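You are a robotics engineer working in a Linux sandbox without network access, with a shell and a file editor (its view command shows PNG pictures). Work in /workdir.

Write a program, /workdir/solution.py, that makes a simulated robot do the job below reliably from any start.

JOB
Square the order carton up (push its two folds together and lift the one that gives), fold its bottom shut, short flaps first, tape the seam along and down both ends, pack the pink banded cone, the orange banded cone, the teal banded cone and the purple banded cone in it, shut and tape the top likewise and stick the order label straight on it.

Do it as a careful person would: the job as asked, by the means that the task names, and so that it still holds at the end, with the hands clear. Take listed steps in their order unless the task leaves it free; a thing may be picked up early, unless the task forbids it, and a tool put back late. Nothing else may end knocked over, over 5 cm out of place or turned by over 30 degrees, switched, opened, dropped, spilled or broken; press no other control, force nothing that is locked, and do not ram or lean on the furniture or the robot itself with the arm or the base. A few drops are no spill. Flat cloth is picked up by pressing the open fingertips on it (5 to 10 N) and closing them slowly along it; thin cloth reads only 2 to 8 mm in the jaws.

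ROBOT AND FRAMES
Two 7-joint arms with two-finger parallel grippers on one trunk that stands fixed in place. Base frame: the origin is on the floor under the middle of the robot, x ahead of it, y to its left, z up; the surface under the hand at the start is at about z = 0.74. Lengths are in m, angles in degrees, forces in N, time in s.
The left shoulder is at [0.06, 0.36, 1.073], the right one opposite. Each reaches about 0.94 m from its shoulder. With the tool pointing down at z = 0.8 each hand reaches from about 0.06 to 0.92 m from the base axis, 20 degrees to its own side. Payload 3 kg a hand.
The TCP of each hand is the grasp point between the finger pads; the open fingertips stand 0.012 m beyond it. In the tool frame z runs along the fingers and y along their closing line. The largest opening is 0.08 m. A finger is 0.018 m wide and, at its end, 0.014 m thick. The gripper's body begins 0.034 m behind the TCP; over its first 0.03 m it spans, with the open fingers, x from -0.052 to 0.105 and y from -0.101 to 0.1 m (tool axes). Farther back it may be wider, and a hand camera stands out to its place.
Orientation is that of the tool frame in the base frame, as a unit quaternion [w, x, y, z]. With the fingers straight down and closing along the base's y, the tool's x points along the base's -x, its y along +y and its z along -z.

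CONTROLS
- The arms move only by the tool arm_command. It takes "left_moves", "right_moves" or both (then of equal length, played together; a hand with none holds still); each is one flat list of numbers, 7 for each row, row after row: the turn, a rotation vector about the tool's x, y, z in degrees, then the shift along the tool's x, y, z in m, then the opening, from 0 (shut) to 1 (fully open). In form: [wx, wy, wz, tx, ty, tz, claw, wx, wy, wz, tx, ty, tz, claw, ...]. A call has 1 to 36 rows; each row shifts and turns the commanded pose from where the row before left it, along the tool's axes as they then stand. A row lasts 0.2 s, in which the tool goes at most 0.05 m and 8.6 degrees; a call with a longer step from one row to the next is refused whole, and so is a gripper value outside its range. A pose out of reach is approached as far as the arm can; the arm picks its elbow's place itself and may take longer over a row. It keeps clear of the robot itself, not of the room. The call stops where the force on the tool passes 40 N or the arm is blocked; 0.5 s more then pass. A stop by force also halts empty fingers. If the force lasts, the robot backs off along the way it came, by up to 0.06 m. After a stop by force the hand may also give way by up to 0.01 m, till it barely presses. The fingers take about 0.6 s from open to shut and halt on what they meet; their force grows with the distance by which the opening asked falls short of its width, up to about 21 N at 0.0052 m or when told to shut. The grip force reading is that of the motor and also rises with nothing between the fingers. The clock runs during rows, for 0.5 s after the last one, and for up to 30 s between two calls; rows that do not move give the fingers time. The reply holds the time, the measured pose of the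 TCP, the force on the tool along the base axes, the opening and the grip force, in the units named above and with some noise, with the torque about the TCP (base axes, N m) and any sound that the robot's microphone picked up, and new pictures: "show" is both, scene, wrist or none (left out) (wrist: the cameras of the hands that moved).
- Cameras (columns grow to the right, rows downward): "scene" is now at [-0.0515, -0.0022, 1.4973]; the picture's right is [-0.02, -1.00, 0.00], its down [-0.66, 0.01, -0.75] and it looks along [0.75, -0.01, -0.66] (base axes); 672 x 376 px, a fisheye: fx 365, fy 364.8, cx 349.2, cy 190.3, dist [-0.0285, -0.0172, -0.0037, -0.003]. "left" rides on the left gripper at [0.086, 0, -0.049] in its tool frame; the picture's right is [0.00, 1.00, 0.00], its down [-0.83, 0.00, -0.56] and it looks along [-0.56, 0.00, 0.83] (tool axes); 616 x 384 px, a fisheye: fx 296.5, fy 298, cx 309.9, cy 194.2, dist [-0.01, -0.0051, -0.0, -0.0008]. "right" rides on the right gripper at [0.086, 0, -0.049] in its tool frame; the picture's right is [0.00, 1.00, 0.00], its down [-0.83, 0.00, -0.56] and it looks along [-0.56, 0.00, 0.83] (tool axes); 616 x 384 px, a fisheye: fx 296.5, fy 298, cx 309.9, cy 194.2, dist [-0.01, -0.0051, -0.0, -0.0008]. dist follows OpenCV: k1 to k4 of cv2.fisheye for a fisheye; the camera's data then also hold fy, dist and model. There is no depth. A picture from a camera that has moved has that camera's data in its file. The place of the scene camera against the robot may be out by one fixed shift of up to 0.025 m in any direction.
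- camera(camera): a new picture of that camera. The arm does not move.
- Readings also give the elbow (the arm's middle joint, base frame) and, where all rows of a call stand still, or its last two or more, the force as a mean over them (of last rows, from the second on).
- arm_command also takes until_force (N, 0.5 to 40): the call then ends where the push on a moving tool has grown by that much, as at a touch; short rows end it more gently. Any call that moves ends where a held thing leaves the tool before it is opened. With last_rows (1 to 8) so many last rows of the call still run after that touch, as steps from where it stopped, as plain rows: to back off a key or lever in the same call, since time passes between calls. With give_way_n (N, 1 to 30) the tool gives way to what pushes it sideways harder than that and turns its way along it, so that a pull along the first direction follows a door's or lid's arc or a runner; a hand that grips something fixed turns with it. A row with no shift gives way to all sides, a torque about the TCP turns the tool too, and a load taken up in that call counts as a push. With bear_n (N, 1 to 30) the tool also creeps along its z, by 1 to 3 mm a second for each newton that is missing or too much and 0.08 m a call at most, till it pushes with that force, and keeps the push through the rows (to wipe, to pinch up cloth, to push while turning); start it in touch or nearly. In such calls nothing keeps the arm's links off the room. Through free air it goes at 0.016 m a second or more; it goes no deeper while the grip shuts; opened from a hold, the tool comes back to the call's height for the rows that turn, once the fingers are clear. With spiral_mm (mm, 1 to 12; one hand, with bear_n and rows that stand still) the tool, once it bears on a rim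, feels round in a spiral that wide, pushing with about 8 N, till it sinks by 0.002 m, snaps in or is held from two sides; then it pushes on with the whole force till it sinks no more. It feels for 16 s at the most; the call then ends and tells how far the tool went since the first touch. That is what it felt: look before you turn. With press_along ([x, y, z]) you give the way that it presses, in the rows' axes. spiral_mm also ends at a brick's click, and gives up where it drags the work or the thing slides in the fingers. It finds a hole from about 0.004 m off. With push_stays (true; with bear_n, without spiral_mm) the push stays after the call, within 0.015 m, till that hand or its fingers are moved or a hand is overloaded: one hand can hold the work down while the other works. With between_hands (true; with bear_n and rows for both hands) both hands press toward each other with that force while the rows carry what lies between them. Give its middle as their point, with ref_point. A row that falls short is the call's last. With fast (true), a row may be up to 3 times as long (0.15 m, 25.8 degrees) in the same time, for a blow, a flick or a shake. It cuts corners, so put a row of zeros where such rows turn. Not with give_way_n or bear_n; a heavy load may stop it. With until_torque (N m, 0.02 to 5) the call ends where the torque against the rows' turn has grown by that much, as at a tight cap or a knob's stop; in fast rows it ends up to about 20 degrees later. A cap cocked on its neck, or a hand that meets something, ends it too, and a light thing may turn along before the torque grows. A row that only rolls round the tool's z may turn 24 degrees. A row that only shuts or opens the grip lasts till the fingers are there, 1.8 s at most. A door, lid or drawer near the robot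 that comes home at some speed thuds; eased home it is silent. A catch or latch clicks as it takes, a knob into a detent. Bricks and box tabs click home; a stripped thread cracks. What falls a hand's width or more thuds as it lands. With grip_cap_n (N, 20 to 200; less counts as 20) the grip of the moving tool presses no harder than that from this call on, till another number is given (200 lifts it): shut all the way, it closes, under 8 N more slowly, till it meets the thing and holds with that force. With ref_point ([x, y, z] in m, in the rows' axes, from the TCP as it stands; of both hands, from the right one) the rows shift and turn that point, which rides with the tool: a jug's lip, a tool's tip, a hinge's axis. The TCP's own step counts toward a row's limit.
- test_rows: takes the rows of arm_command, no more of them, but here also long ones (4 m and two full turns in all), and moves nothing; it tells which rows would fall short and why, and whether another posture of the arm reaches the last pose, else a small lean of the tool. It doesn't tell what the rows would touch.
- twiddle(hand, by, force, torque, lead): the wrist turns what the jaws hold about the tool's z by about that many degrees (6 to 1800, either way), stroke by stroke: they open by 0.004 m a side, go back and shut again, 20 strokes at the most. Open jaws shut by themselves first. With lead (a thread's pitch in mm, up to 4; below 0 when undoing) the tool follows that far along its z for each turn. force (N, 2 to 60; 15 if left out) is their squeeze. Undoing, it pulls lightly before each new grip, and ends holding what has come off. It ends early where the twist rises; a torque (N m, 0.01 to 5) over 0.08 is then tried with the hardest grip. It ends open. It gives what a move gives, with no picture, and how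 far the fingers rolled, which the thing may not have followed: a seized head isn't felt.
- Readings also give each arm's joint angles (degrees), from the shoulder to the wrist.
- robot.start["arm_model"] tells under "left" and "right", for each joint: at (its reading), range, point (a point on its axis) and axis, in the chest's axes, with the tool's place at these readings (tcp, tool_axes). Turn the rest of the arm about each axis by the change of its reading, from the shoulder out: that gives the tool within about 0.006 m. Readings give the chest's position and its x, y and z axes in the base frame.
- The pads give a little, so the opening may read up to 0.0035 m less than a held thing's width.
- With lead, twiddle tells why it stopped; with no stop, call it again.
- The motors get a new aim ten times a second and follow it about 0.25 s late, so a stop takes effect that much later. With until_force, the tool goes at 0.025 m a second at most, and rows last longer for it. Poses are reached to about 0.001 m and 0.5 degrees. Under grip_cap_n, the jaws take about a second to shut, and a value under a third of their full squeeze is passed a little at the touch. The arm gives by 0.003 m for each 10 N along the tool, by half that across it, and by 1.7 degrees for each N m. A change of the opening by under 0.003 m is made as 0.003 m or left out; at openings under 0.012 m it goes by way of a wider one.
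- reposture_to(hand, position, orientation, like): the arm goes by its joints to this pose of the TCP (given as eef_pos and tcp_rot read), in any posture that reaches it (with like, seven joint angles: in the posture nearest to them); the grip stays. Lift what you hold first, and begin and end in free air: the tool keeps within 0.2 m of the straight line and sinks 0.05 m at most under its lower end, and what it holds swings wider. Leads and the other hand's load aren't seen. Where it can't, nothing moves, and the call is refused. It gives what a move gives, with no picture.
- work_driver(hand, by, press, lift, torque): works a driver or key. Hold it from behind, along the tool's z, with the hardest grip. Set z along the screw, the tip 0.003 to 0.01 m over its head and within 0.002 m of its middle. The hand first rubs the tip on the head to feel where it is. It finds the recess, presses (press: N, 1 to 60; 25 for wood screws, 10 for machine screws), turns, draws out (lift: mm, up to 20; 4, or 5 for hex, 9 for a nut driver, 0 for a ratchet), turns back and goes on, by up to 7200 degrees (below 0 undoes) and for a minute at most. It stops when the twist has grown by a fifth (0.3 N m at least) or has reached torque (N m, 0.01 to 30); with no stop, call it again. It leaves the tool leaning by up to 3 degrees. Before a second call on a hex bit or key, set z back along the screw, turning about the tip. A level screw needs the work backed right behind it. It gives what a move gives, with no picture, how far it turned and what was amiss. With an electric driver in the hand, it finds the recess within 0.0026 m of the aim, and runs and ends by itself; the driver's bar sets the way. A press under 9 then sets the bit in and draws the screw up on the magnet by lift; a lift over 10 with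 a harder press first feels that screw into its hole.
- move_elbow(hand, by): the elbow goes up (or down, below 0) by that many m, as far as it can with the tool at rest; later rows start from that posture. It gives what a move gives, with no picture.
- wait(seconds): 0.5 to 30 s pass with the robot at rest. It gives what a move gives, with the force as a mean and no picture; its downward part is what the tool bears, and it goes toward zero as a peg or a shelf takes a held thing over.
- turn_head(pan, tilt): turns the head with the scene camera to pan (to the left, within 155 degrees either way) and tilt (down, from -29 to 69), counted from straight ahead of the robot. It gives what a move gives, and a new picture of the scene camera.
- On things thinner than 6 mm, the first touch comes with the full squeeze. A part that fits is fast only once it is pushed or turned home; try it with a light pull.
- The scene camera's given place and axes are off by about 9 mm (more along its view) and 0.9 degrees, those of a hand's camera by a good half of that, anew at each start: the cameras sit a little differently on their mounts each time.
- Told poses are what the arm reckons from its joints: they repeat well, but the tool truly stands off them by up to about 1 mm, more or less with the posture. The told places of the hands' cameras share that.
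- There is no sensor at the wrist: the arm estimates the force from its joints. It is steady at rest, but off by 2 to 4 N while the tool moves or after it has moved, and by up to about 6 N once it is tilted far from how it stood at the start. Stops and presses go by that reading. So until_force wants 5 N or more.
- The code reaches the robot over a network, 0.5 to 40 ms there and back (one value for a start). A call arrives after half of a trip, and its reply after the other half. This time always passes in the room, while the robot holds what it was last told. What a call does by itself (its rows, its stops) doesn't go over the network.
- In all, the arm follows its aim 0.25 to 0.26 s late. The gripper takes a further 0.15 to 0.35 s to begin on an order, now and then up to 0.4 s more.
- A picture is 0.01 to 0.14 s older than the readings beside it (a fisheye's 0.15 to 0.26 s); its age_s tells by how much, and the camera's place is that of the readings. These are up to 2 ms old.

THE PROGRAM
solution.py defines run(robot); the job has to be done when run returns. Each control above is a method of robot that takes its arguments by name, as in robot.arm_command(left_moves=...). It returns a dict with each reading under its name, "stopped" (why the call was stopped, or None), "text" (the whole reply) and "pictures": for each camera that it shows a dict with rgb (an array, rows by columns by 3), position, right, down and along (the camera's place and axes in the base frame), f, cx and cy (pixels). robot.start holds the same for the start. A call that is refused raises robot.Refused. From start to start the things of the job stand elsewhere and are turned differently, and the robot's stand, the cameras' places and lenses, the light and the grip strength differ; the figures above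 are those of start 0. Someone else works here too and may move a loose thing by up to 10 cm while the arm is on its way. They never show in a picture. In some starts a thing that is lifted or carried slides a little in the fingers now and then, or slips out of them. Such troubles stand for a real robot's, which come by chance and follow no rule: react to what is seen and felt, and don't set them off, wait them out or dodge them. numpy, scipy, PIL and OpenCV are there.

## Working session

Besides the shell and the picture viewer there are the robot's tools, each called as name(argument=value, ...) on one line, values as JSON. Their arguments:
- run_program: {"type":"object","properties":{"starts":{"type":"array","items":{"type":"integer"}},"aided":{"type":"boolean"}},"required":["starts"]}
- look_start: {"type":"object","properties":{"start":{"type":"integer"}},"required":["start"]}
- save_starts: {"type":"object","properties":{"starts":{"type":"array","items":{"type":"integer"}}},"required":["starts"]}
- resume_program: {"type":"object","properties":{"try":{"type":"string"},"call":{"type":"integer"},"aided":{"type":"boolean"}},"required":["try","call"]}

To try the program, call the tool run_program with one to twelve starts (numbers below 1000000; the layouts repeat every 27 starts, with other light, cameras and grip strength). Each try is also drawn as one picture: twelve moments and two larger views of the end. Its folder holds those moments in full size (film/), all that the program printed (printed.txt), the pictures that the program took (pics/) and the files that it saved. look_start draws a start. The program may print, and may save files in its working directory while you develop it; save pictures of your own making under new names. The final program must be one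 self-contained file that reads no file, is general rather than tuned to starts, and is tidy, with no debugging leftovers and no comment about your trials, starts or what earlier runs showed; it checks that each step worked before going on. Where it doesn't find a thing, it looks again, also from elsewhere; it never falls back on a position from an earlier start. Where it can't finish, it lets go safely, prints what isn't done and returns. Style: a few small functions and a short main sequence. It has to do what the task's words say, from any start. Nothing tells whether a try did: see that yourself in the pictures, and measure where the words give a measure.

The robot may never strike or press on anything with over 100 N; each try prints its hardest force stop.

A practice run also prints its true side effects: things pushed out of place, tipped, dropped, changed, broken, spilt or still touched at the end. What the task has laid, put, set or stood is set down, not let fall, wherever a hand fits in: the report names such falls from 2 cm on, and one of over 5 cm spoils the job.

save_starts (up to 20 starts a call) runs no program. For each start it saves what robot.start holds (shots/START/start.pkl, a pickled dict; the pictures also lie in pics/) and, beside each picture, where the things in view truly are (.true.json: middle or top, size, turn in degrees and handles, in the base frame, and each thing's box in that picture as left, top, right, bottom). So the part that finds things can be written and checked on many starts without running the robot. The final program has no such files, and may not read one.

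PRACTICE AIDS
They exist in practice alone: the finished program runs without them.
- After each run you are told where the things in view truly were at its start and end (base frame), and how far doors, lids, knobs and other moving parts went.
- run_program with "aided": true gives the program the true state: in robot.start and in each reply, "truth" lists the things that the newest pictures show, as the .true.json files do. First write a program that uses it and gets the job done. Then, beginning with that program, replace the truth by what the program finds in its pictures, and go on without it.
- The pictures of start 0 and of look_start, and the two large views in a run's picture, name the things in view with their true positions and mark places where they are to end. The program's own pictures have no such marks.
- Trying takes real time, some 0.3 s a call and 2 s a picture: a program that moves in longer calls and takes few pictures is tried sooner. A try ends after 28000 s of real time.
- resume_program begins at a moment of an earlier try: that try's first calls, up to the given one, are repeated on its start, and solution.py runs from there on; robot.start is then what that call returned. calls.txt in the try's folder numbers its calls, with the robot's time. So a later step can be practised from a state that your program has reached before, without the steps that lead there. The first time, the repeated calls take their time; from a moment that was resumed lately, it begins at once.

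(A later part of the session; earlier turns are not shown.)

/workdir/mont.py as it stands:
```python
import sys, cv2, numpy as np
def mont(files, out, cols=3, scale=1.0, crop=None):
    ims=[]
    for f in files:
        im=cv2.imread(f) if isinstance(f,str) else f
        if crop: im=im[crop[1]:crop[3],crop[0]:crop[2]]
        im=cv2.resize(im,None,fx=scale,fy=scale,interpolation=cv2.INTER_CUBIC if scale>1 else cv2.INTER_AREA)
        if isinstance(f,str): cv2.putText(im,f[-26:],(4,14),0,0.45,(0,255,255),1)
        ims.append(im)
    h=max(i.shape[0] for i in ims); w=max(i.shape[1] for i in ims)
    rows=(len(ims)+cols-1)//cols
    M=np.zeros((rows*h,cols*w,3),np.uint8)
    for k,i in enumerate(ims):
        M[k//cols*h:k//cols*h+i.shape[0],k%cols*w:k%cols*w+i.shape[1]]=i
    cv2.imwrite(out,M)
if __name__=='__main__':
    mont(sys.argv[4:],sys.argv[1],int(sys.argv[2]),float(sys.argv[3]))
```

```bash
cd /workdir; cat runs/030_start16/printed.txt | cut -c1-260 | head -80; ls runs/030_start16/pics | tail -20; ls runs/030_start16/film; cat dev/e17.py
```

```text
[204.0] l p[0.7652 0.1144 1.1106] e[-0.2  0.5 -4.4] a0.5 F[3.  2.  0.3] o0.0222 g29.7  ['heard: rip, rip']
     F [3.1, 1.7, 0.3] T [-0.33, 0.18, 0.08] 0.0222 R [-11.6, 2.1, -4.4]
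[207.1] swing right like [ 20.  11.   0. 116.  59.  58.  66.] got [19.8, 11.2, 0.3, 116.3, 58.9, 57.8, 66.3] e[-0.3  0.4 -0.4] 
[208.2] r p[0.559  0.0449 0.9738] e[ 0.2 -0.   0.1] a0.3 F[-5.2  0.1 -1.9] o0.08 g0.1  
[210.1] r p[0.5607 0.0455 0.9531] e[1.9 0.6 9.4] a0.5 F[-5.1 -1.5 17.9] o0.08 g0.0  
     F [3.7, 0.9, 0.0] [-5.2, -1.5, 17.8]
[213.8] l p[0.8067 0.1277 1.0971] e[ 0.3  0.7 -0.9] a0.6 F[ 2.2  1.3 -3.6] o0.0219 g29.6  
     F [2.4, 1.2, -3.8] T [0.0, -0.16, 0.11] 0.0219 R [-4.8, -0.8, 17.7]
[218.5] l p[0.8444 0.138  1.0617] e[-0.3 -1.2 -0.1] a0.5 F[ 2.7  1.  -3.6] o0.0219 g29.5  
     F [3.1, 0.8, -3.8] T [0.32, -0.17, -0.11] 0.0219 R [-4.6, -0.7, 17.9]
[221.1] l p[0.844  0.1394 1.0415] e[0.9 0.7 0.1] a0.3 F[ 5.2  0.6 -4.5] o0.0219 g30.2  
     F [5.3, 0.7, -4.5] T [0.21, -0.58, -0.07] 0.0219 R [-4.5, -0.5, 18.2]
[223.6] l p[0.8432 0.1387 1.0211] e[ 0.1  0.  -0.3] a0.6 F[ 8.1  2.  -2.9] o0.0219 g29.4  ['heard: rip']
     F [8.1, 2.0, -3.0] T [0.46, -0.72, 0.17] 0.0219 R [-4.6, -0.3, 18.1]
[226.0] l p[0.8431 0.1385 1.0014] e[ 0.  -0.2 -0. ] a0.5 F[ 8.4  2.7 -3.2] o0.0219 g30.5  ['heard: rip']
     F [8.3, 2.7, -3.2] T [0.36, -0.71, -0.13] 0.022 R [-4.7, -0.2, 18.2]
     q [20.3, 52.8, -24.8, 76.4, 118.6, 83.0, 113.1] [25.3, 21.0, 6.7, 115.0, 67.9, 45.2, 62.0]
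     bbf=90.3 bw=90.2 fbf=90.3 lbf=90.0 lw=89.8 rbf=90.0 rtf=0.9 rw=89.8 [0.606, 0.063, 0.931] -162.0
[228.4] l p[0.8241 0.1324 1.0236] e[-0.2 -0.3  0.3] a1.0 F[ 4.7  1.8 -4.6] o0.022 g30.4  
     F [4.7, 1.7, -4.3] T [0.22, -0.37, 0.0] 0.022 R [-4.8, 0.4, 17.6]
[230.9] l p[0.7987 0.1247 1.0413] e[0.2 0.3 0.6] a0.1 F[ 5.2  1.3 -3.4] o0.022 g29.6  
     F [5.5, 1.6, -3.4] T [0.33, -0.54, -0.11] 0.022 R [-4.9, 0.2, 17.8]
[233.2] l p[0.7726 0.1169 1.0568] e[2.5 1.5 3.6] a0.7 F[12.   2.6  1.3] o0.0224 g30.2  
     F [12.2, 3.8, 3.3] T [0.25, -0.82, 0.05] 0.0224 R [-5.5, 0.1, 18.5]
[235.6] l p[0.7402 0.1062 1.0667] e[0.  0.4 6.4] a0.5 F[12.7  4.5 12.6] o0.0247 g30.6  
     F [12.4, 5.3, 13.0] T [0.18, -0.71, 0.06] 0.0247 R [-4.4, -1.2, 17.4]
[240.6] l p[0.815  0.1281 1.034 ] e[ -2.9  -2.5 -12.1] a1.3 F[ 3.   0.  -4.8] o0.022 g30.0  
     F [3.3, 0.2, -4.7] T [-0.1, -0.02, 0.04] 0.022 R [-5.1, -0.3, 18.5]
[243.9] l p[0.7673 0.2196 1.169 ] e[-0.   0.2 -0.3] a0.5 F[ 4.8  0.9 -5.7] o0.022 g30.1  
     F [3.9, 0.7, -5.8] T [0.12, -0.09, -0.08] 0.022 R [-4.9, 0.3, 18.2]
     bbf=90.3 bw=90.2 fbf=90.3 lbf=90.3 lw=89.8 rbf=90.3 rtf=0.9 rw=89.8 [0.606, 0.063, 0.931] -162.0
[245.9] r p[0.5573 0.0449 1.0236] e[ -1.5  -0.  -10.1] a0.6 F[-5.3  1.5 -1. ] o0.08 g0.0  
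     bbf=90.3 bw=90.2 fbf=90.3 lbf=90.3 lw=89.8 rbf=90.3 rtf=0.9 rw=89.8 [0.606, 0.063, 0.931] -162.0
Traceback (most recent call last):
  File "solution.py", line 184, in run
    swing(b,'right',*look_pose(c+s*.19-t*.13+Z*.08,c+s*.1-Z*.03,t-Z)); b.pic('right')
    ~~~~~^^^^^^^^^^^^^^^^^^^^^^^^^^^^^^^^^^^^^^^^^^^^^^^^^^^^^^^^^^^^
  File "solution.py", line 106, in swing
    rep = b.take(b.r.reposture_to(hand=h, position=[float(v) for v in p], orientation=R2q(R), like=[float(v) for v in like]))
                 ~~~~~~~~~~~~~~~~^^^^^^^^^^^^^^^^^^^^^^^^^^^^^^^^^^^^^^^^^^^^^^^^^^^^^^^^^^^^^^^^^^^^^^^^^^^^^^^^^^^^^^^^^^^
Refused: it found no way there; nothing moved
213_scene.json
213_scene.png
232_scene.json
232_scene.png
246_scene.json
246_scene.png
248_scene.json
248_scene.png
00_172s.png
01_181s.png
02_192s.png
03_201s.png
04_214s.png
05_226s.png
06_226s.png
07_227s.png
08_241s.png
09_245s.png
10_246s.png
11_246s.png
def run(robot):
    b = Bot(robot); b.claw={'left':0,'right':1}
    c=A(.606,.063,.937); s,t=axes(17.7)
    b.go(left=[gun_pose(c+s*x+Z*.010,t,l) for x,l in ((.05,25),(.09,35))],step=.01); gs(b)
    swing(b,'right',*holder(c-t*.1,s,-.05,.08,80)[:2]); b.mv('right',*holder(c,s,-.05,.02,80)); b.mv('right',*holder(c,s,-.05,-.010,80),step=.005); ff(b)
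    b.mv('left',*gun_pose(c+s*.105+Z*.009,t,45),step=.005); gs(b)
    b.go(left=[gun_pose(c+(s*.105)+(s*sd(a)+Z*cd(a))*.009,t,45+a/7) for a in (30,60,90)],step=.005); gs(b)
    for z in (-.02,-.04,-.06):
        b.mv('left',*gun_pose(c+s*.112+Z*z,t,58),step=.005); gs(b)
    qs(b); walls(b)
    for l in (48,38,28,18):
        b.mv('left',*gun_pose(c+s*.116-Z*.06,t,l),turn=3); gs(b)
    b.mv('left',*gun_pose(c+s*.16-Z*.065,t,30),step=.005); gs(b)
    b.mv('left',*gun_pose(c+s*.17+t*.1+Z*.05,t,20),step=.02); gs(b); walls(b)
    b.mv('right',*holder(c,s,-.05,.08,80)); walls(b)
    swing(b,'right',*look_pose(c+s*.19-t*.13+Z*.08,c+s*.1-Z*.03,t-Z)); b.pic('right')
```

```bash
cd /workdir; cat dev/base.py dev/kin.py dev/dbg.py dev/steps.py; cat mk.sh
```

```text
import numpy as np, cv2, json, pickle, time
from scipy.spatial.transform import Rotation as Rot
np.set_printoptions(precision=4, suppress=True, linewidth=200)
A = lambda *a: np.array(a, float)
X, Y, Z = np.eye(3)
def unit(v):
    v = np.asarray(v, float); return v / np.linalg.norm(v)
def rot(axis, deg): return Rot.from_rotvec(unit(axis) * np.radians(deg)).as_matrix()
def frame(z, x):
    z = unit(z); x = unit(np.asarray(x, float) - z * np.dot(x, z)); return np.column_stack([x, np.cross(z, x), z])
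DOWN = frame(-Z, -X)
def q2R(q): return Rot.from_quat([q[1], q[2], q[3], q[0]]).as_matrix()
def R2q(R):
    q = Rot.from_matrix(R).as_quat(); return [float(q[3]), float(q[0]), float(q[1]), float(q[2])]
CAMP = A(0.086, 0, -0.049)
CAMR = np.column_stack([A(0, 1, 0), unit(A(-0.8268, 0, -0.5625)), unit(A(-0.5625, 0, 0.8268))])
def look_pose(eye, target, down):
    a = unit(np.asarray(target) - eye); d = unit(np.asarray(down, float) - a * np.dot(down, a)); r = np.cross(d, a)
    R = np.column_stack([r, d, a]) @ CAMR.T
    return np.asarray(eye) - R @ CAMP, R
class Bot:
    def __init__(s, robot):
        s.r = robot; s.last = robot.start; s.claw = {h: min(1, robot.start[h + '_opening'] / 0.08) for h in ('left', 'right')}
        s.truth = {}; s.n = 0; s.take(robot.start)
    def take(s, rep):
        if 'left_eef_pos' in rep: s.last = rep
        for t in rep.get('truth') or []:
            if isinstance(t, dict): s.truth[t['name']] = t
        return rep
    def pose(s, h): return np.array(s.last[h + '_eef_pos']), q2R(s.last[h + '_tcp_rot'])
    def force(s, h): return np.array(s.last[h + '_force'])
    def rows(s, h, path):
        p, R = s.pose(h); out = []
        for (q, Q, c) in path:
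            out.append(list(np.degrees(Rot.from_matrix(R.T @ Q).as_rotvec())) + list(R.T @ (q - p)) + [c]); p, R = q, Q
        return out
    def interp(s, hands, step=0.045, turn=8):
        """hands: {h: [(p,R[,claw]), ...]} of equal length"""
        cur = {h: (*s.pose(h), s.claw[h]) for h in hands}; out = {h: [] for h in hands}
        for k in range(len(next(iter(hands.values())))):
            n = 1; tg = {}
            for h in hands:
                w = hands[h][k]; p, R, c = cur[h]
                q = p if w[0] is None else np.asarray(w[0], float); Q = R if len(w) < 2 or w[1] is None else w[1]; cc = w[2] if len(w) > 2 else c
                rv = Rot.from_matrix(R.T @ Q).as_rotvec(); tg[h] = (q, Q, cc, rv)
                n = max(n, int(np.ceil(np.linalg.norm(q - p) / step - 1e-6)), int(np.ceil(np.degrees(np.linalg.norm(rv)) / turn - 1e-6)))
            for h in hands:
                p, R, c = cur[h]; q, Q, cc, rv = tg[h]
                for i in range(1, n + 1): out[h].append((p + (q - p) * i / n, R @ Rot.from_rotvec(rv * i / n).as_matrix(), cc))
                cur[h] = (q, Q, cc)
        return out
    def go(s, step=0.045, turn=8, show=None, left=None, right=None, **kw):
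        hands = {h: w for h, w in (('left', left), ('right', right)) if w is not None}
        hands = {h: (w if isinstance(w, list) else [w]) for h, w in hands.items()}
        paths = s.interp(hands, step, turn); n = len(next(iter(paths.values())))
        for i in range(0, n, 36):
            a = {h + '_moves': [float(v) for r in s.rows(h, paths[h][i:i + 36]) for v in r] for h in hands}
            if show and i + 36 >= n: a['show'] = show
            rep = s.take(s.r.arm_command(**a, **kw))
            for h in hands: s.claw[h] = paths[h][min(n, i + 36) - 1][2]
            if rep['stopped']: break
        for h in hands:
            p, R = s.pose(h); q, Q, _ = paths[h][-1]
            print(f"[{rep['clock']:.1f}] {h[0]} p{p} e{np.round((p-q)*1000,1)} a{np.degrees(np.linalg.norm(Rot.from_matrix(R.T@Q).as_rotvec())):.1f} F{s.force(h)} o{rep[h+'_opening']} g{rep[h+'_finger_force']}", (rep['stopped'] or '')[:110], [l for l in rep['text'].split('\n') if 'sound' in l or 'heard' in l] or '')
        return rep
    def mv(s, h, *w, **kw): return s.go(**{h: tuple(w)}, **kw)
    def pic(s, c, name=None):
        rep = s.take(s.r.camera(camera=c)); p = rep['pictures'][c]
        if name: pickle.dump(p, open(name + '.pkl', 'wb'))
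        return p
    def tr(s, key=''):
        for n, t in s.truth.items():
            if key in n: print('   T', {k: v for k, v in t.items() if k not in ('box', 'moves', 'shut_open')})
class Arm:
    def __init__(s, start, h):
        m = start['arm_model'][h]; o = np.array(start['chest position'])
        s.q0 = np.array(m['at']); s.lim = np.array(m['range']); s.pt = np.array(m['point']) + o
        s.ax = np.array([unit(a) for a in m['axis']]); s.p0 = np.array(m['tcp']) + o; s.R0 = np.array(m['tool_axes']).T
    def fk(s, q):
        R, t, pts, axes = np.eye(3), np.zeros(3), [], []
        for a, p, Q in zip(s.ax, s.pt, Rot.from_rotvec(s.ax * np.radians(q - s.q0)[:, None]).as_matrix()):
            pts.append(R @ p + t); axes.append(R @ a)
            t = t + R @ (p - Q @ p); R = R @ Q
        return R @ s.p0 + t, R @ s.R0, np.array(pts), np.array(axes)
    def ik(s, p, R, q, n=40):
        q = np.array(q, float)
        for _ in range(n):
            t, Q, pts, axes = s.fk(q)
            e = np.r_[p - t, .3 * Rot.from_matrix(R @ Q.T).as_rotvec()]
            J = np.vstack([np.cross(axes, t - pts).T, .3 * axes.T])
            pull = np.zeros(7); pull[2] = -np.radians(q[2]) * .5
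            Ji = J.T @ np.linalg.inv(J @ J.T + 1e-4 * np.eye(6))
            d = np.degrees(Ji @ e + (np.eye(7) - Ji @ J) @ pull)
            q = np.clip(q + d * min(1, 25 / (np.abs(d).max() + 1e-9)), s.lim[:, 0] + 4, s.lim[:, 1] - 4)
        return q, np.linalg.norm(e)
    def best(s, p, R):
        out = []
        for q5 in (-60, 0, 60):
            for q7 in (-150, -45, 60):
                q, e = s.ik(p, R, [10, 15, 0, 115, q5, 60, q7], 25)
                out.append((e * 100 + (abs(q[4]) + abs(q[2])) / 300 + max(0, 20 - (q - s.lim[:, 0]).min(), 20 - (s.lim[:, 1] - q).min()) / 30, list(q), e))
        c, q, e = min(out); return np.array(q), e
def swing(b, h, p, R, like=None):
    if like is None: like, e = Arm(b.r.start if 'arm_model' in b.r.start else START, h).best(p, R)
    rep = b.take(b.r.reposture_to(hand=h, position=[float(v) for v in p], orientation=R2q(R), like=[float(v) for v in like]))
    print(f"[{rep['clock']:.1f}] swing {h} like {np.round(like)} got {rep[h+'_joint angles']} e{np.round((b.pose(h)[0]-p)*1000,1)}", rep['stopped'] or '')
    return rep
def walls(b, cam='scene'):
    b.truth={}; b.pic(cam)
    t=b.truth.get('order carton inside',{})
    print('    ', ' '.join('%s=%s'%(''.join(w[0] for w in n[13:].split()),t['now']) for n,t in sorted(b.truth.items()) if 'now' in t), t.get('top'), t.get('yaw'))
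def carton(b):
    t=b.truth['order carton inside']; u=rot(Z,t['yaw'])@X; w=np.cross(Z,u)
    c=np.array(t['top'])+w*0.055; c[2]=0.742
    return c,u,w
def tilt(d,deg): return frame(unit(d)*np.cos(np.radians(deg))-Z*np.sin(np.radians(deg)),Z)
def tip(p,R,c=None):
    return (np.asarray(p)-.012*R[:,2],R) if c is None else (np.asarray(p)-.012*R[:,2],R,c)
def sd(a): return np.sin(np.radians(a))
def cd(a): return np.cos(np.radians(a))
def boxf(b,h=.197):
    walls(b); P={}; s=None
    for k in ('left','right','front','back'):
        for n,t in b.truth.items():
            if n.startswith('order carton '+k):
                P[k]=np.array(t['centre'] if 'wall' in n else t['pivot'])
                if k in ('front','back') and 'flap' in n: s=unit(t['axis'])
    if 'left' in P and 'right' in P: c=(P['left']+P['right'])/2; s=unit((P['left']-P['right'])*A(1,1,0))
    else: c=(P['front']+P['back'])/2
    s=s*np.sign(s[0]); c[2]=.74+h; print('     box',c,np.degrees(np.arctan2(s[1],s[0])).round(1))
    return c,s,np.cross(Z,s)
def qs(b): print('     q',b.last['left_joint angles'],b.last['right_joint angles'])
def ff(b):
    r=b.r.wait(seconds=.5); print('     F',r['left_force'],r['right_force'])
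def on_flap(hinge,out,a,r,R,gap=0,finger=0):
    d=Z*cd(a)-out*sd(a); n=out*cd(a)+Z*sd(a)
    p=hinge+r*d+n*(.002+gap+abs(n@R[:,0])*.009+abs(n@R[:,1])*.007)
    return p-.012*R[:,2]+finger*.047*R[:,1]*np.sign(R[:,1]@out),R,1
def both(b,P,**k): return b.go(left=[p[0] for p in P],right=[p[1] for p in P],**k)
ROLLER=A(-.182,-.033,0)
def gun_pose(roller,t,lean):
    R=rot(t,lean)@frame(-t,Z); return roller-R@ROLLER,R
def gs(b):
    r=b.r.wait(seconds=.5); print('     F',r['left_force'],'T',r['left_torque'],r['left_opening'],'R',r['right_force'])
def axes(psi): s=rot(Z,psi)@X; return s,np.cross(Z,s)
def short_flaps(b,c,s,c2=None,s2=None,a0=0):
    def at(c,s,a,gap=0,dz=0):
        t=np.cross(Z,s); r=np.interp(a,(0,90,170),(.058,.04,.033))
        RL=rot(t,5)@frame(-Z,t*cd(20)+s*sd(20)); RR=rot(Z,180)@RL
        return on_flap(c+s*.107+Z*(dz-.004),s,a,r,RL,gap,1),on_flap(c-s*.107+Z*(dz-.004),-s,a,r,RR,gap,1)
    l,r=at(c,s,0,.015,.06); swing(b,'left',*l[:2]); swing(b,'right',*r[:2])
    both(b,[at(c,s,0,.015,.06),at(c,s,0,.015)])
    both(b,[at(c,s,a) for a in (0,15,30,45,60,75,90,105,120,135,145)],step=.02)
    if c2 is not None:
        both(b,[at(c+(c2-c)*k,unit(s+(s2-s)*k),145) for k in (.25,.5,.75,1)],step=.02,turn=3); c,s=c2,s2
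    both(b,[at(c,s,155)]); walls(b)
    both(b,[at(c,s,a) for a in (140,120,90)]+[at(c,s,90,.08)],step=.02)
def long_flaps(b,c,s):
    t=np.cross(Z,s); RL=frame(-Z*sd(63)-t*cd(63),t); RR=rot(Z,180)@RL
    def at(a,r,gap=0,dz=0): return on_flap(c+t*.077+Z*dz,t,a,r,RL,gap),on_flap(c-t*.077+Z*dz,-t,a,r,RR,gap)
    b.go(left=(b.pose('left')[0]+t*.12+Z*.05,),right=(b.pose('right')[0]-t*.12+Z*.05,))
    l,r=at(0,.058,.02,.08); swing(b,'left',*l[:2]); swing(b,'right',*r[:2])
    both(b,[at(0,.058,.015)])
    both(b,[at(a,.058-.016*a/90) for a in (0,15,30,45,60,75,90)]+[at(90,.042,-.008)],step=.02); ff(b); walls(b)
    both(b,[at(a,.042) for a in (75,60)]+[at(45,.04,.04,.08)],step=.02)
def holder(c,s,sh,dz,kap=55,lam=48):
    d=rot(Z,kap)@s; R=frame(d*sd(lam)-Z*cd(lam),d); return tip(c+s*sh+Z*(.002+.009*sd(lam)+dz)+d*.009*cd(lam),R,1)
#!/bin/bash
cd /workdir; cat dev/base.py dev/start.py dev/kin.py dev/dbg.py "$@" > solution.py
python3 -m py_compile solution.py
```

```bash
cd /workdir; ls runs/030_start16; cat runs/030_start16/calls.txt | tail -45 | cut -c1-100; python3 mont.py v/a.png 2 1 runs/030_start16/film/05_226s.png runs/030_start16/film/08_241s.png runs/030_start16/film/09_245s.png runs/030_start16/film/11_246s.png
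```

```text
calls.txt
film
film.png
pics
printed.txt
solution.py
159 192.0 s reposture_to
160 192.0 s camera
161 193.6 s arm_command
162 194.6 s wait
163 194.6 s camera
164 194.6 s camera
165 196.8 s arm_command
166 197.8 s wait
167 197.8 s camera
168 199.6 s arm_command
169 200.6 s wait
170 200.6 s camera
171 200.7 s camera
172 204.0 s arm_command
173 205.0 s wait
174 207.1 s reposture_to
175 208.2 s arm_command
176 210.1 s arm_command
177 211.2 s wait
178 213.8 s arm_command
179 214.8 s wait
180 218.5 s arm_command
181 219.6 s wait
182 221.1 s arm_command
183 222.1 s wait
184 223.6 s arm_command
185 224.7 s wait
186 226.0 s arm_command
187 227.0 s wait
188 227.0 s camera
189 228.4 s arm_command
190 229.4 s wait
191 230.9 s arm_command
192 231.9 s wait
193 233.2 s arm_command
194 234.3 s wait
195 235.6 s arm_command
196 236.6 s wait
197 240.6 s arm_command
198 241.6 s wait
199 243.9 s arm_command
200 244.9 s wait
201 244.9 s camera
202 245.9 s arm_command
203 245.9 s camera
```

View /workdir/v/a.png

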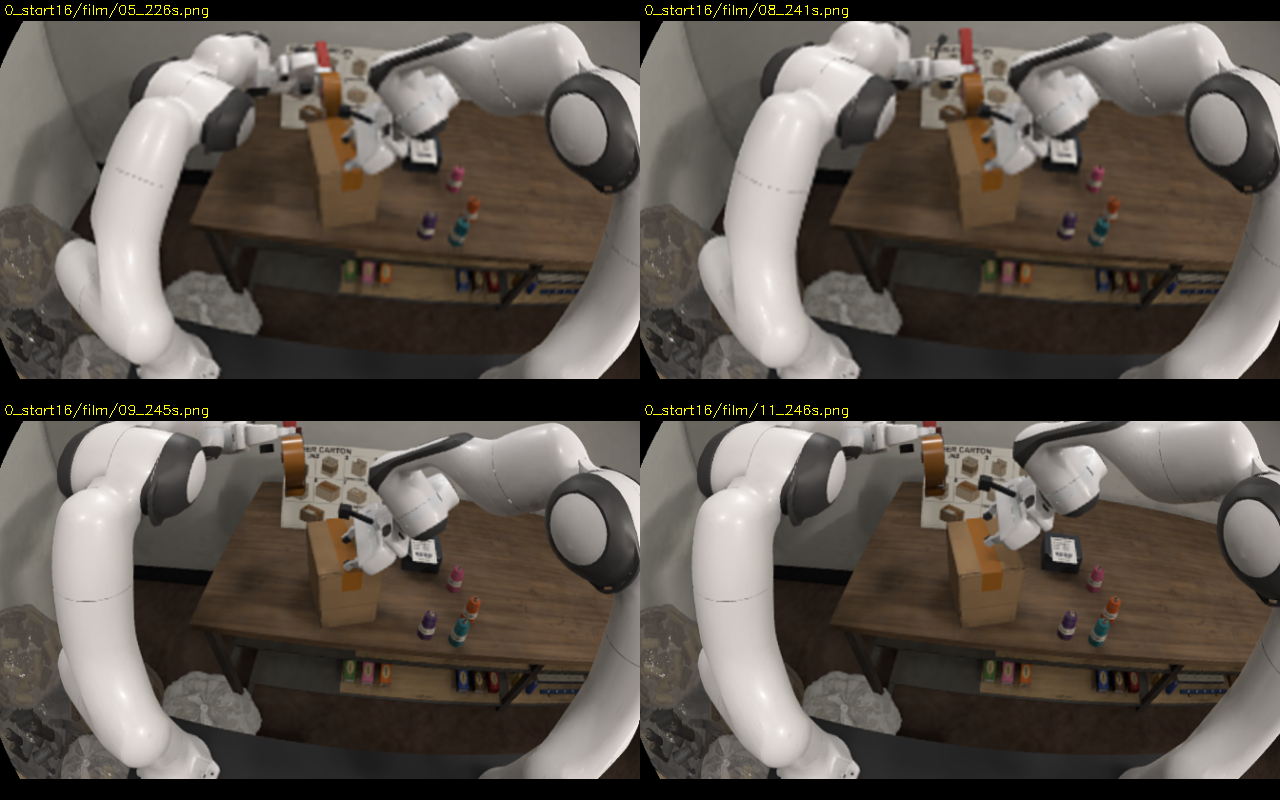

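View /workdir/runs/030_start16/film.png

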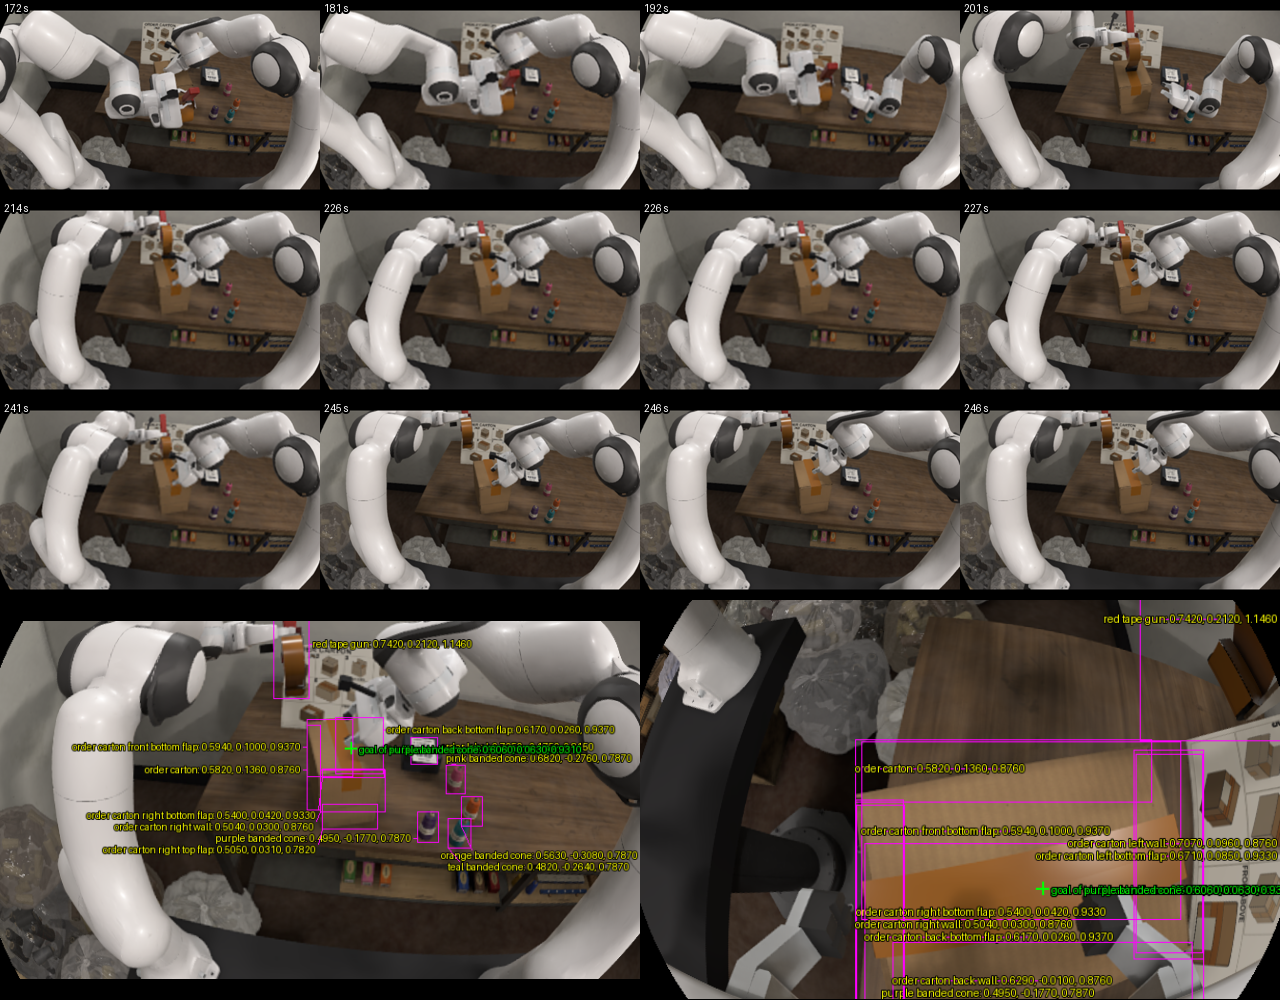

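```bash
cd /workdir; cat dev/e15.py dev/e16.py; echo ------; cat dev/e7.py; echo -----; cat dev/e10.py; echo ----; cat dev/e5.py; echo ----; cat dev/e4.py; echo; cat dev/off.py; cat cam.py
```

```text
def run(robot):
    b = Bot(robot)
    c,s,t=boxf(b)
    short_flaps(b,c,s,A(.6,.06,.937),axes(15)[0]); c,s,t=boxf(b)
    long_flaps(b,c,s); c,s,t=boxf(b)
    b.go(left=(A(.55,.38,1.1),))
    swing(b,'right',*holder(c,s,.05,.1)[:2]); b.mv('right',*holder(c,s,.05,.055)); b.mv('right',*holder(c,s,.05,-.008),step=.01); ff(b); c,s,t=boxf(b)
    swing(b,'left',A(.55,.38,1.0),DOWN)
    G=rot(Z,2); p=A(.6125,.3665,.77)
    b.mv('left',p+Z*.06,G@DOWN,.8); b.mv('left',p,G@DOWN,.8); b.mv('left',None,None,0); b.mv('left',p+Z*.25,None); gs(b)
    swing(b,'left',*gun_pose(c-s*.06+t*.17+Z*.03,t,0))
    b.mv('left',*gun_pose(c-s*.14+t*.1+Z*.02,t,-30)); r=b.mv('left',*gun_pose(c-s*.135-Z*.055,t,-30)); gs(b); qs(b); b.pic('scene')
def run(robot):
    b = Bot(robot); b.claw={'left':0,'right':1}
    c=A(.6,.0595,.937); s,t=axes(17.7); ln=-30
    b.mv('left',*gun_pose(c-s*.120-Z*.055,t,ln),step=.01); gs(b)
    b.mv('left',*gun_pose(c-s*.114-Z*.055,t,ln),step=.01); gs(b)
    for z in (-.03,-.003):
        b.mv('left',*gun_pose(c-s*.114+Z*z,t,ln),step=.005); gs(b)
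    b.go(left=[gun_pose(c+(-s*.106)+(-s*cd(a)+Z*sd(a))*.009,t,ln) for a in (30,60,90)],step=.005); gs(b)
    b.mv('left',*gun_pose(c-s*.085+Z*.008,t,ln),step=.005); gs(b); walls(b)
    b.mv('right',b.pose('right')[0]+Z*.03-t*.02); b.mv('right',b.pose('right')[0]+Z*.03-t*.15); walls(b)
    swing(b,'right',*look_pose(c-s*.13-t*.2+Z*.06,c-s*.07-Z*.01,t-Z)); b.pic('right')
    b.mv('left',*gun_pose(c-s*.04+Z*.008,t,ln),step=.01); gs(b); b.pic('right'); walls(b)
    b.mv('left',*gun_pose(c-s*.04+Z*.008,t,20),step=.02); gs(b); b.pic('right')
    b.mv('left',*gun_pose(c+s*.02+Z*.008,t,20),step=.01); gs(b); b.pic('right'); walls(b); print(list(b.truth))
------
def run(robot):
    b = Bot(robot)
    m=A(.552,.055,.905); e=unit(A(.0238,-1,0))
    RL,RR=tilt(e,12),tilt(-e,12)
    def at(t,o,back=0):
        d=np.sqrt(.21**2+.15**2+2*.21*.15*cd(t))/2+.002-o/2/np.tan(np.radians(t/2))+.012+back
        return dict(left=(m-e*d,RL,o/.08),right=(m+e*d,RR,o/.08))
    b.go(**at(130,.008),step=.01); walls(b)
    b.go(**at(80,.008,.01),step=.01); walls(b)
    b.go(left=(m-e*.25+Z*.15,),right=(m+e*.25+Z*.15,))
    c,s,t=boxf(b); u=-s; w=np.cross(Z,u)
    R=frame(-Z,u); g=c+w*.075+Z*.058
    swing(b,'right',g+Z*.09,R); b.mv('right',None,None,.7); b.mv('right',g,R); b.mv('right',None,None,0)
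    Q=rot(Z,-np.degrees(np.arctan2(s[1],s[0]))); c2=A(.62,.08,c[2])
    b.mv('right',g+Z*.012); b.mv('right',c2+Q@(g-c)+Z*.012,Q@R,step=.02,turn=5); walls(b); b.mv('right',c2+Q@(g-c),step=.005); b.mv('right',None,None,.5)
    b.mv('right',b.pose('right')[0]+Z*.08); qs(b)
    RL=frame(-Z*cd(15)-Y*sd(15),Y); RR=frame(-Z*cd(15)+Y*sd(15),-Y)
    swing(b,'right',A(.62,-.15,1.12),RR); swing(b,'left',A(.62,.3,1.12),RL)
    c,s,t=boxf(b)
    def sp(a,r=.06,dz=0):
        o=t*(.073+r*sd(a)-.011*cd(a))+Z*(r*cd(a)+.004*sd(a)+dz)
        return tip(c+o,RL,1),tip(c+o*A(-1,-1,1),RR,1)
    l,r=sp(0,dz=.05); b.go(left=l,right=r,show='both'); qs(b)
    l,r=sp(0); b.go(left=l,right=r,step=.02)
    P=[sp(a) for a in range(10,111,10)]
    b.go(left=[p[0] for p in P],right=[p[1] for p in P],step=.02); walls(b)
    l,r=sp(110,dz=.12); b.go(left=l,right=r,step=.02); walls(b)
-----
def run(robot):
    b = Bot(robot)
    m=A(.552,.055,.905); e0=unit(A(.0238,-1,0)); m2=A(.61,.05,.905)
    def at(t,az,back=0,o=.008,m=m):
        e=rot(Z,az)@e0
        d=np.sqrt(.21**2+.15**2+2*.21*.15*cd(t))/2+.002-o/2/np.tan(np.radians(t/2))+.012+back
        return dict(left=(m-e*d,tilt(e,12),o/.08),right=(m+e*d,tilt(-e,12),o/.08))
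    b.go(**at(125,0),step=.01)
    b.go(**at(125,-12,m=(m+m2)/2),step=.02,turn=4); b.go(**at(125,-24,m=m2),step=.02,turn=4); qs(b); walls(b)
    b.go(**at(138,-24,m=m2),step=.005); ff(b); walls(b)
    b.go(**at(80,-24,.01,m=m2),step=.01); walls(b)
    e=rot(Z,-24)@e0
    b.go(left=(m2-e*.2+Z*.2,),right=(m2+e*.2+Z*.2,))
    c,s,t=boxf(b)
    RL=rot(t,8)@frame(-Z*cd(20)-t*sd(20),-t); RR=rot(t,-8)@frame(-Z*cd(20)+t*sd(20),t)
    def at(a,r=.058,dz=0,o=0):
        v=s*(.105-r*sd(a)+(.002+o)*cd(a))+Z*(-.004+r*cd(a)+.002*sd(a)+dz)
        yl=RL[:,1]*np.sign(RL[:,1]@s); yr=RR[:,1]*np.sign(RR[:,1]@-s)
        return tip(c+v+yl*.054,RL,1),tip(c+v*A(-1,-1,1)+yr*.054,RR,1)
    def both(P,**k): b.go(left=[p[0] for p in P],right=[p[1] for p in P],**k)
    l,r=at(0,dz=.06,o=.015); swing(b,'left',*l[:2]); swing(b,'right',*r[:2])
    both([at(0,dz=.06,o=.015)]); both([at(0,o=.015)],show='both'); qs(b); ff(b)
    for aa in ((0,15,30),(45,60),(75,90),(105,),(115,),(125,)):
        both([at(a,.058-.012*min(1,a/60)) for a in aa],step=.02); ff(b); walls(b)
    both([at(90,.05,.1,.03)],step=.02); ff(b); boxf(b)
----
def run(robot):
    b = Bot(robot)
    b.go(left=(b.pose('left')[0]+Y*.01+Z*.25,),right=(b.pose('right')[0]+Z*.2,))
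    b.go(left=(A(.5,.42,1.1),),right=(A(.45,-.2,1.05),))
    walls(b); c,u,w=carton(b); th=np.radians(b.truth['order carton left wall']['now'])
    D=c-u*.105+.15*(u*np.cos(th)+Z*np.sin(th))+Z*.004
    g=D+u*.06-w*(.135-.018)+Z*.008
    R=frame(w*np.cos(np.radians(25))-Z*np.sin(np.radians(25)),u)
    b.mv('right',g-R[:,2]*.07+Z*.08,R,.6); print(b.last['right_joint angles'])
    b.mv('right',g-R[:,2]*.05,R,.6,show='both')
    b.mv('right',g,R,.6,step=.02); b.mv('right',None,None,0); walls(b)
    P=c+w*.135; P=P+u*np.dot(g-P,u); P[2]=.74
    path=[]
    for k in range(1,13):
        a=7.5*k; Q=rot(-u,a)
        path.append((P+Q@(g-P)-w*.2*k/12+Z*.015*min(1,k/4),rot(-u,a*65/90)@R,0))
    b.go(right=path[:6]); walls(b); b.tr('bottom flap')
    b.go(right=path[6:]); walls(b); b.tr('bottom flap')
    p,R=b.pose('right')
    b.mv('right',A(.6,.03,p[2]),rot(Z,-18)@R); 
    b.mv('right',b.pose('right')[0]-Z*.013,None,step=.01); walls(b)
    b.mv('right',None,None,.5); walls(b)
    b.mv('right',b.pose('right')[0]+Z*.1);b.mv('right',A(.55,-.35,1.1)); walls(b); b.tr('carton')
----
def run(robot):
    b = Bot(robot)
    u=rot(Z,-89)@X
    p0=b.pose('right')[0]
    for i in range(4):
        r=robot.wait(seconds=15); print(r['right_force'],r['left_force']); walls(b)
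    for i in range(1,6):
        b.mv('right',p0+u*.015*i-Z*.001*i*i,None,step=.005); r=robot.wait(seconds=.5); print(r['right_force'],r['left_force']); walls(b)
    b.mv('right',b.pose('right')[0]+u*.05,None,step=.01); walls(b)

import pickle
import sys; sys.path.append("/workdir")
for f in ('base','start','kin','dbg'): exec(open('/workdir/dev/%s.py'%f).read())
L,R_=Arm(START,'left'),Arm(START,'right')
T0=pickle.load(open('/workdir/truth0.pkl','rb'))
def margin(arm,q): return min((q-arm.lim[:,0]).min(),(arm.lim[:,1]-q).min())
def seg(a,b,r,n): return [(*(a+(b-a)*k/max(1,n-1)),r) for k in range(n)]
def spheres(arm,q,side=1,o=.08):
    p,R,P,AX=arm.fk(np.array(q,float)); w=P[5]; f=AX[4]*np.sign(AX[4]@(w-P[3])); a6=AX[5]; S=[]
    S+=seg(P[1],P[3],.07,5)+seg(P[3],w-f*.22,.065,4)+seg(w-f*.2+a6*.06*side,w+a6*.085*side,.042,6)+seg(w,w+a6*.03*side,.052,2)
    j=p-R[:,2]*.2104; S+=seg(j-R[:,2]*.03,p-R[:,2]*.125,.047,4)
    for z in (-.058,-.075): S+=seg(p+R@A(0,-.078,z),p+R@A(0,.078,z),.026,7)
    S+=[(*(p+R@A(.095,0,-.062)),.022),(*(p+R@A(-.035,0,-.062)),.02)]
    for y in (-1,1): S+=seg(p+R@A(0,y*(o/2+.008),.003),p+R@A(0,y*(o/2+.012),-.03),.011,3)
    return np.array(S)
def gun_spheres(p,R):
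    g=lambda x,y,z=0: p+R@A(-.182-x,-.033+y,z)
    S=seg(g(-.283,.033),g(-.17,.033),.021,7)+seg(g(0,0,-.014),g(0,0,.014),.014,3)
    for a in range(0,360,45): S+=seg(g(-.108+.04*cd(a),.057+.04*sd(a),-.014),g(-.108+.04*cd(a),.057+.04*sd(a),.016),.016,2)
    return np.array(S)
def gapS(S,T): return (np.linalg.norm(S[:,None,:3]-T[None,:,:3],axis=2)-S[:,None,3]-T[None,:,3]).min()
def chain(arm,P,q=None):
    k=len(P)//2
    if q is None: q,e=arm.best(*P[k][:2])
    out=[None]*len(P)
    for rng in (range(k,len(P)),range(k,-1,-1)):
        qq=q
        for i in rng: qq,e=arm.ik(P[i][0],P[i][1],qq,25); out[i]=(qq,e)
    return out
import json, numpy as np, cv2
np.set_printoptions(precision=4, suppress=True, linewidth=200)
def load(f):
    c=json.load(open(f.replace('.png','.json'))); c['rgb']=cv2.imread(f)[:,:,::-1].copy()
    for k in ('position','right','down','along'): c[k]=np.array(c[k])
    return c
def rays(c,uv):
    uv=np.asarray(uv,float).reshape(-1,2)
    x=(uv[:,0]-c['cx'])/c['f']; y=(uv[:,1]-c['cy'])/c['fy']; rd=np.hypot(x,y)+1e-12; th=rd.copy(); k=c['dist']
    for _ in range(8): th=rd/(1+k[0]*th**2+k[1]*th**4+k[2]*th**6+k[3]*th**8)
    s=np.sin(th)/rd
    return np.outer(x*s,c['right'])+np.outer(y*s,c['down'])+np.outer(np.cos(th),c['along'])
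def proj(c,P):
    d=np.asarray(P,float)-c['position']; x=d@c['right']; y=d@c['down']; z=d@c['along']; r=np.hypot(x,y)+1e-12; th=np.arctan2(r,z); k=c['dist']
    td=th*(1+k[0]*th**2+k[1]*th**4+k[2]*th**6+k[3]*th**8)
    return np.stack([c['cx']+c['f']*td*x/r,c['cy']+c['fy']*td*y/r],-1)
def ortho(c,o,eu,ev,nu,nv,res):
    u,v=np.meshgrid(np.arange(nu)*res,np.arange(nv)*res)
    P=np.asarray(o)+u[...,None]*np.asarray(eu)+v[...,None]*np.asarray(ev)
    uv=proj(c,P).astype(np.float32)
    return cv2.remap(c['rgb'],uv[...,0],uv[...,1],cv2.INTER_CUBIC)
def grid(im,res,u0,v0,su=1,sv=1,step=0.01):
    im=im.copy()
    for ax,(a0,s,n) in enumerate(((u0,su,im.shape[1]),(v0,sv,im.shape[0]))):
        lo,hi=sorted((a0,a0+s*n*res))
        for k in range(int(np.ceil(lo/step)),int(hi/step)+1):
            i=int(round((k*step-a0)*s/res))
            if i<0 or i>=n: continue
            if ax==0: im[:,i]=im[:,i]*0.7+np.array([0,255,255])*0.3; cv2.putText(im,'%d'%round(k*step*1000),(i+1,10),0,0.35,(255,255,0),1)
            else: im[i]=im[i]*0.7+np.array([0,255,255])*0.3; cv2.putText(im,'%d'%round(k*step*1000),(0,i-1),0,0.35,(255,255,0),1)
    return im
```

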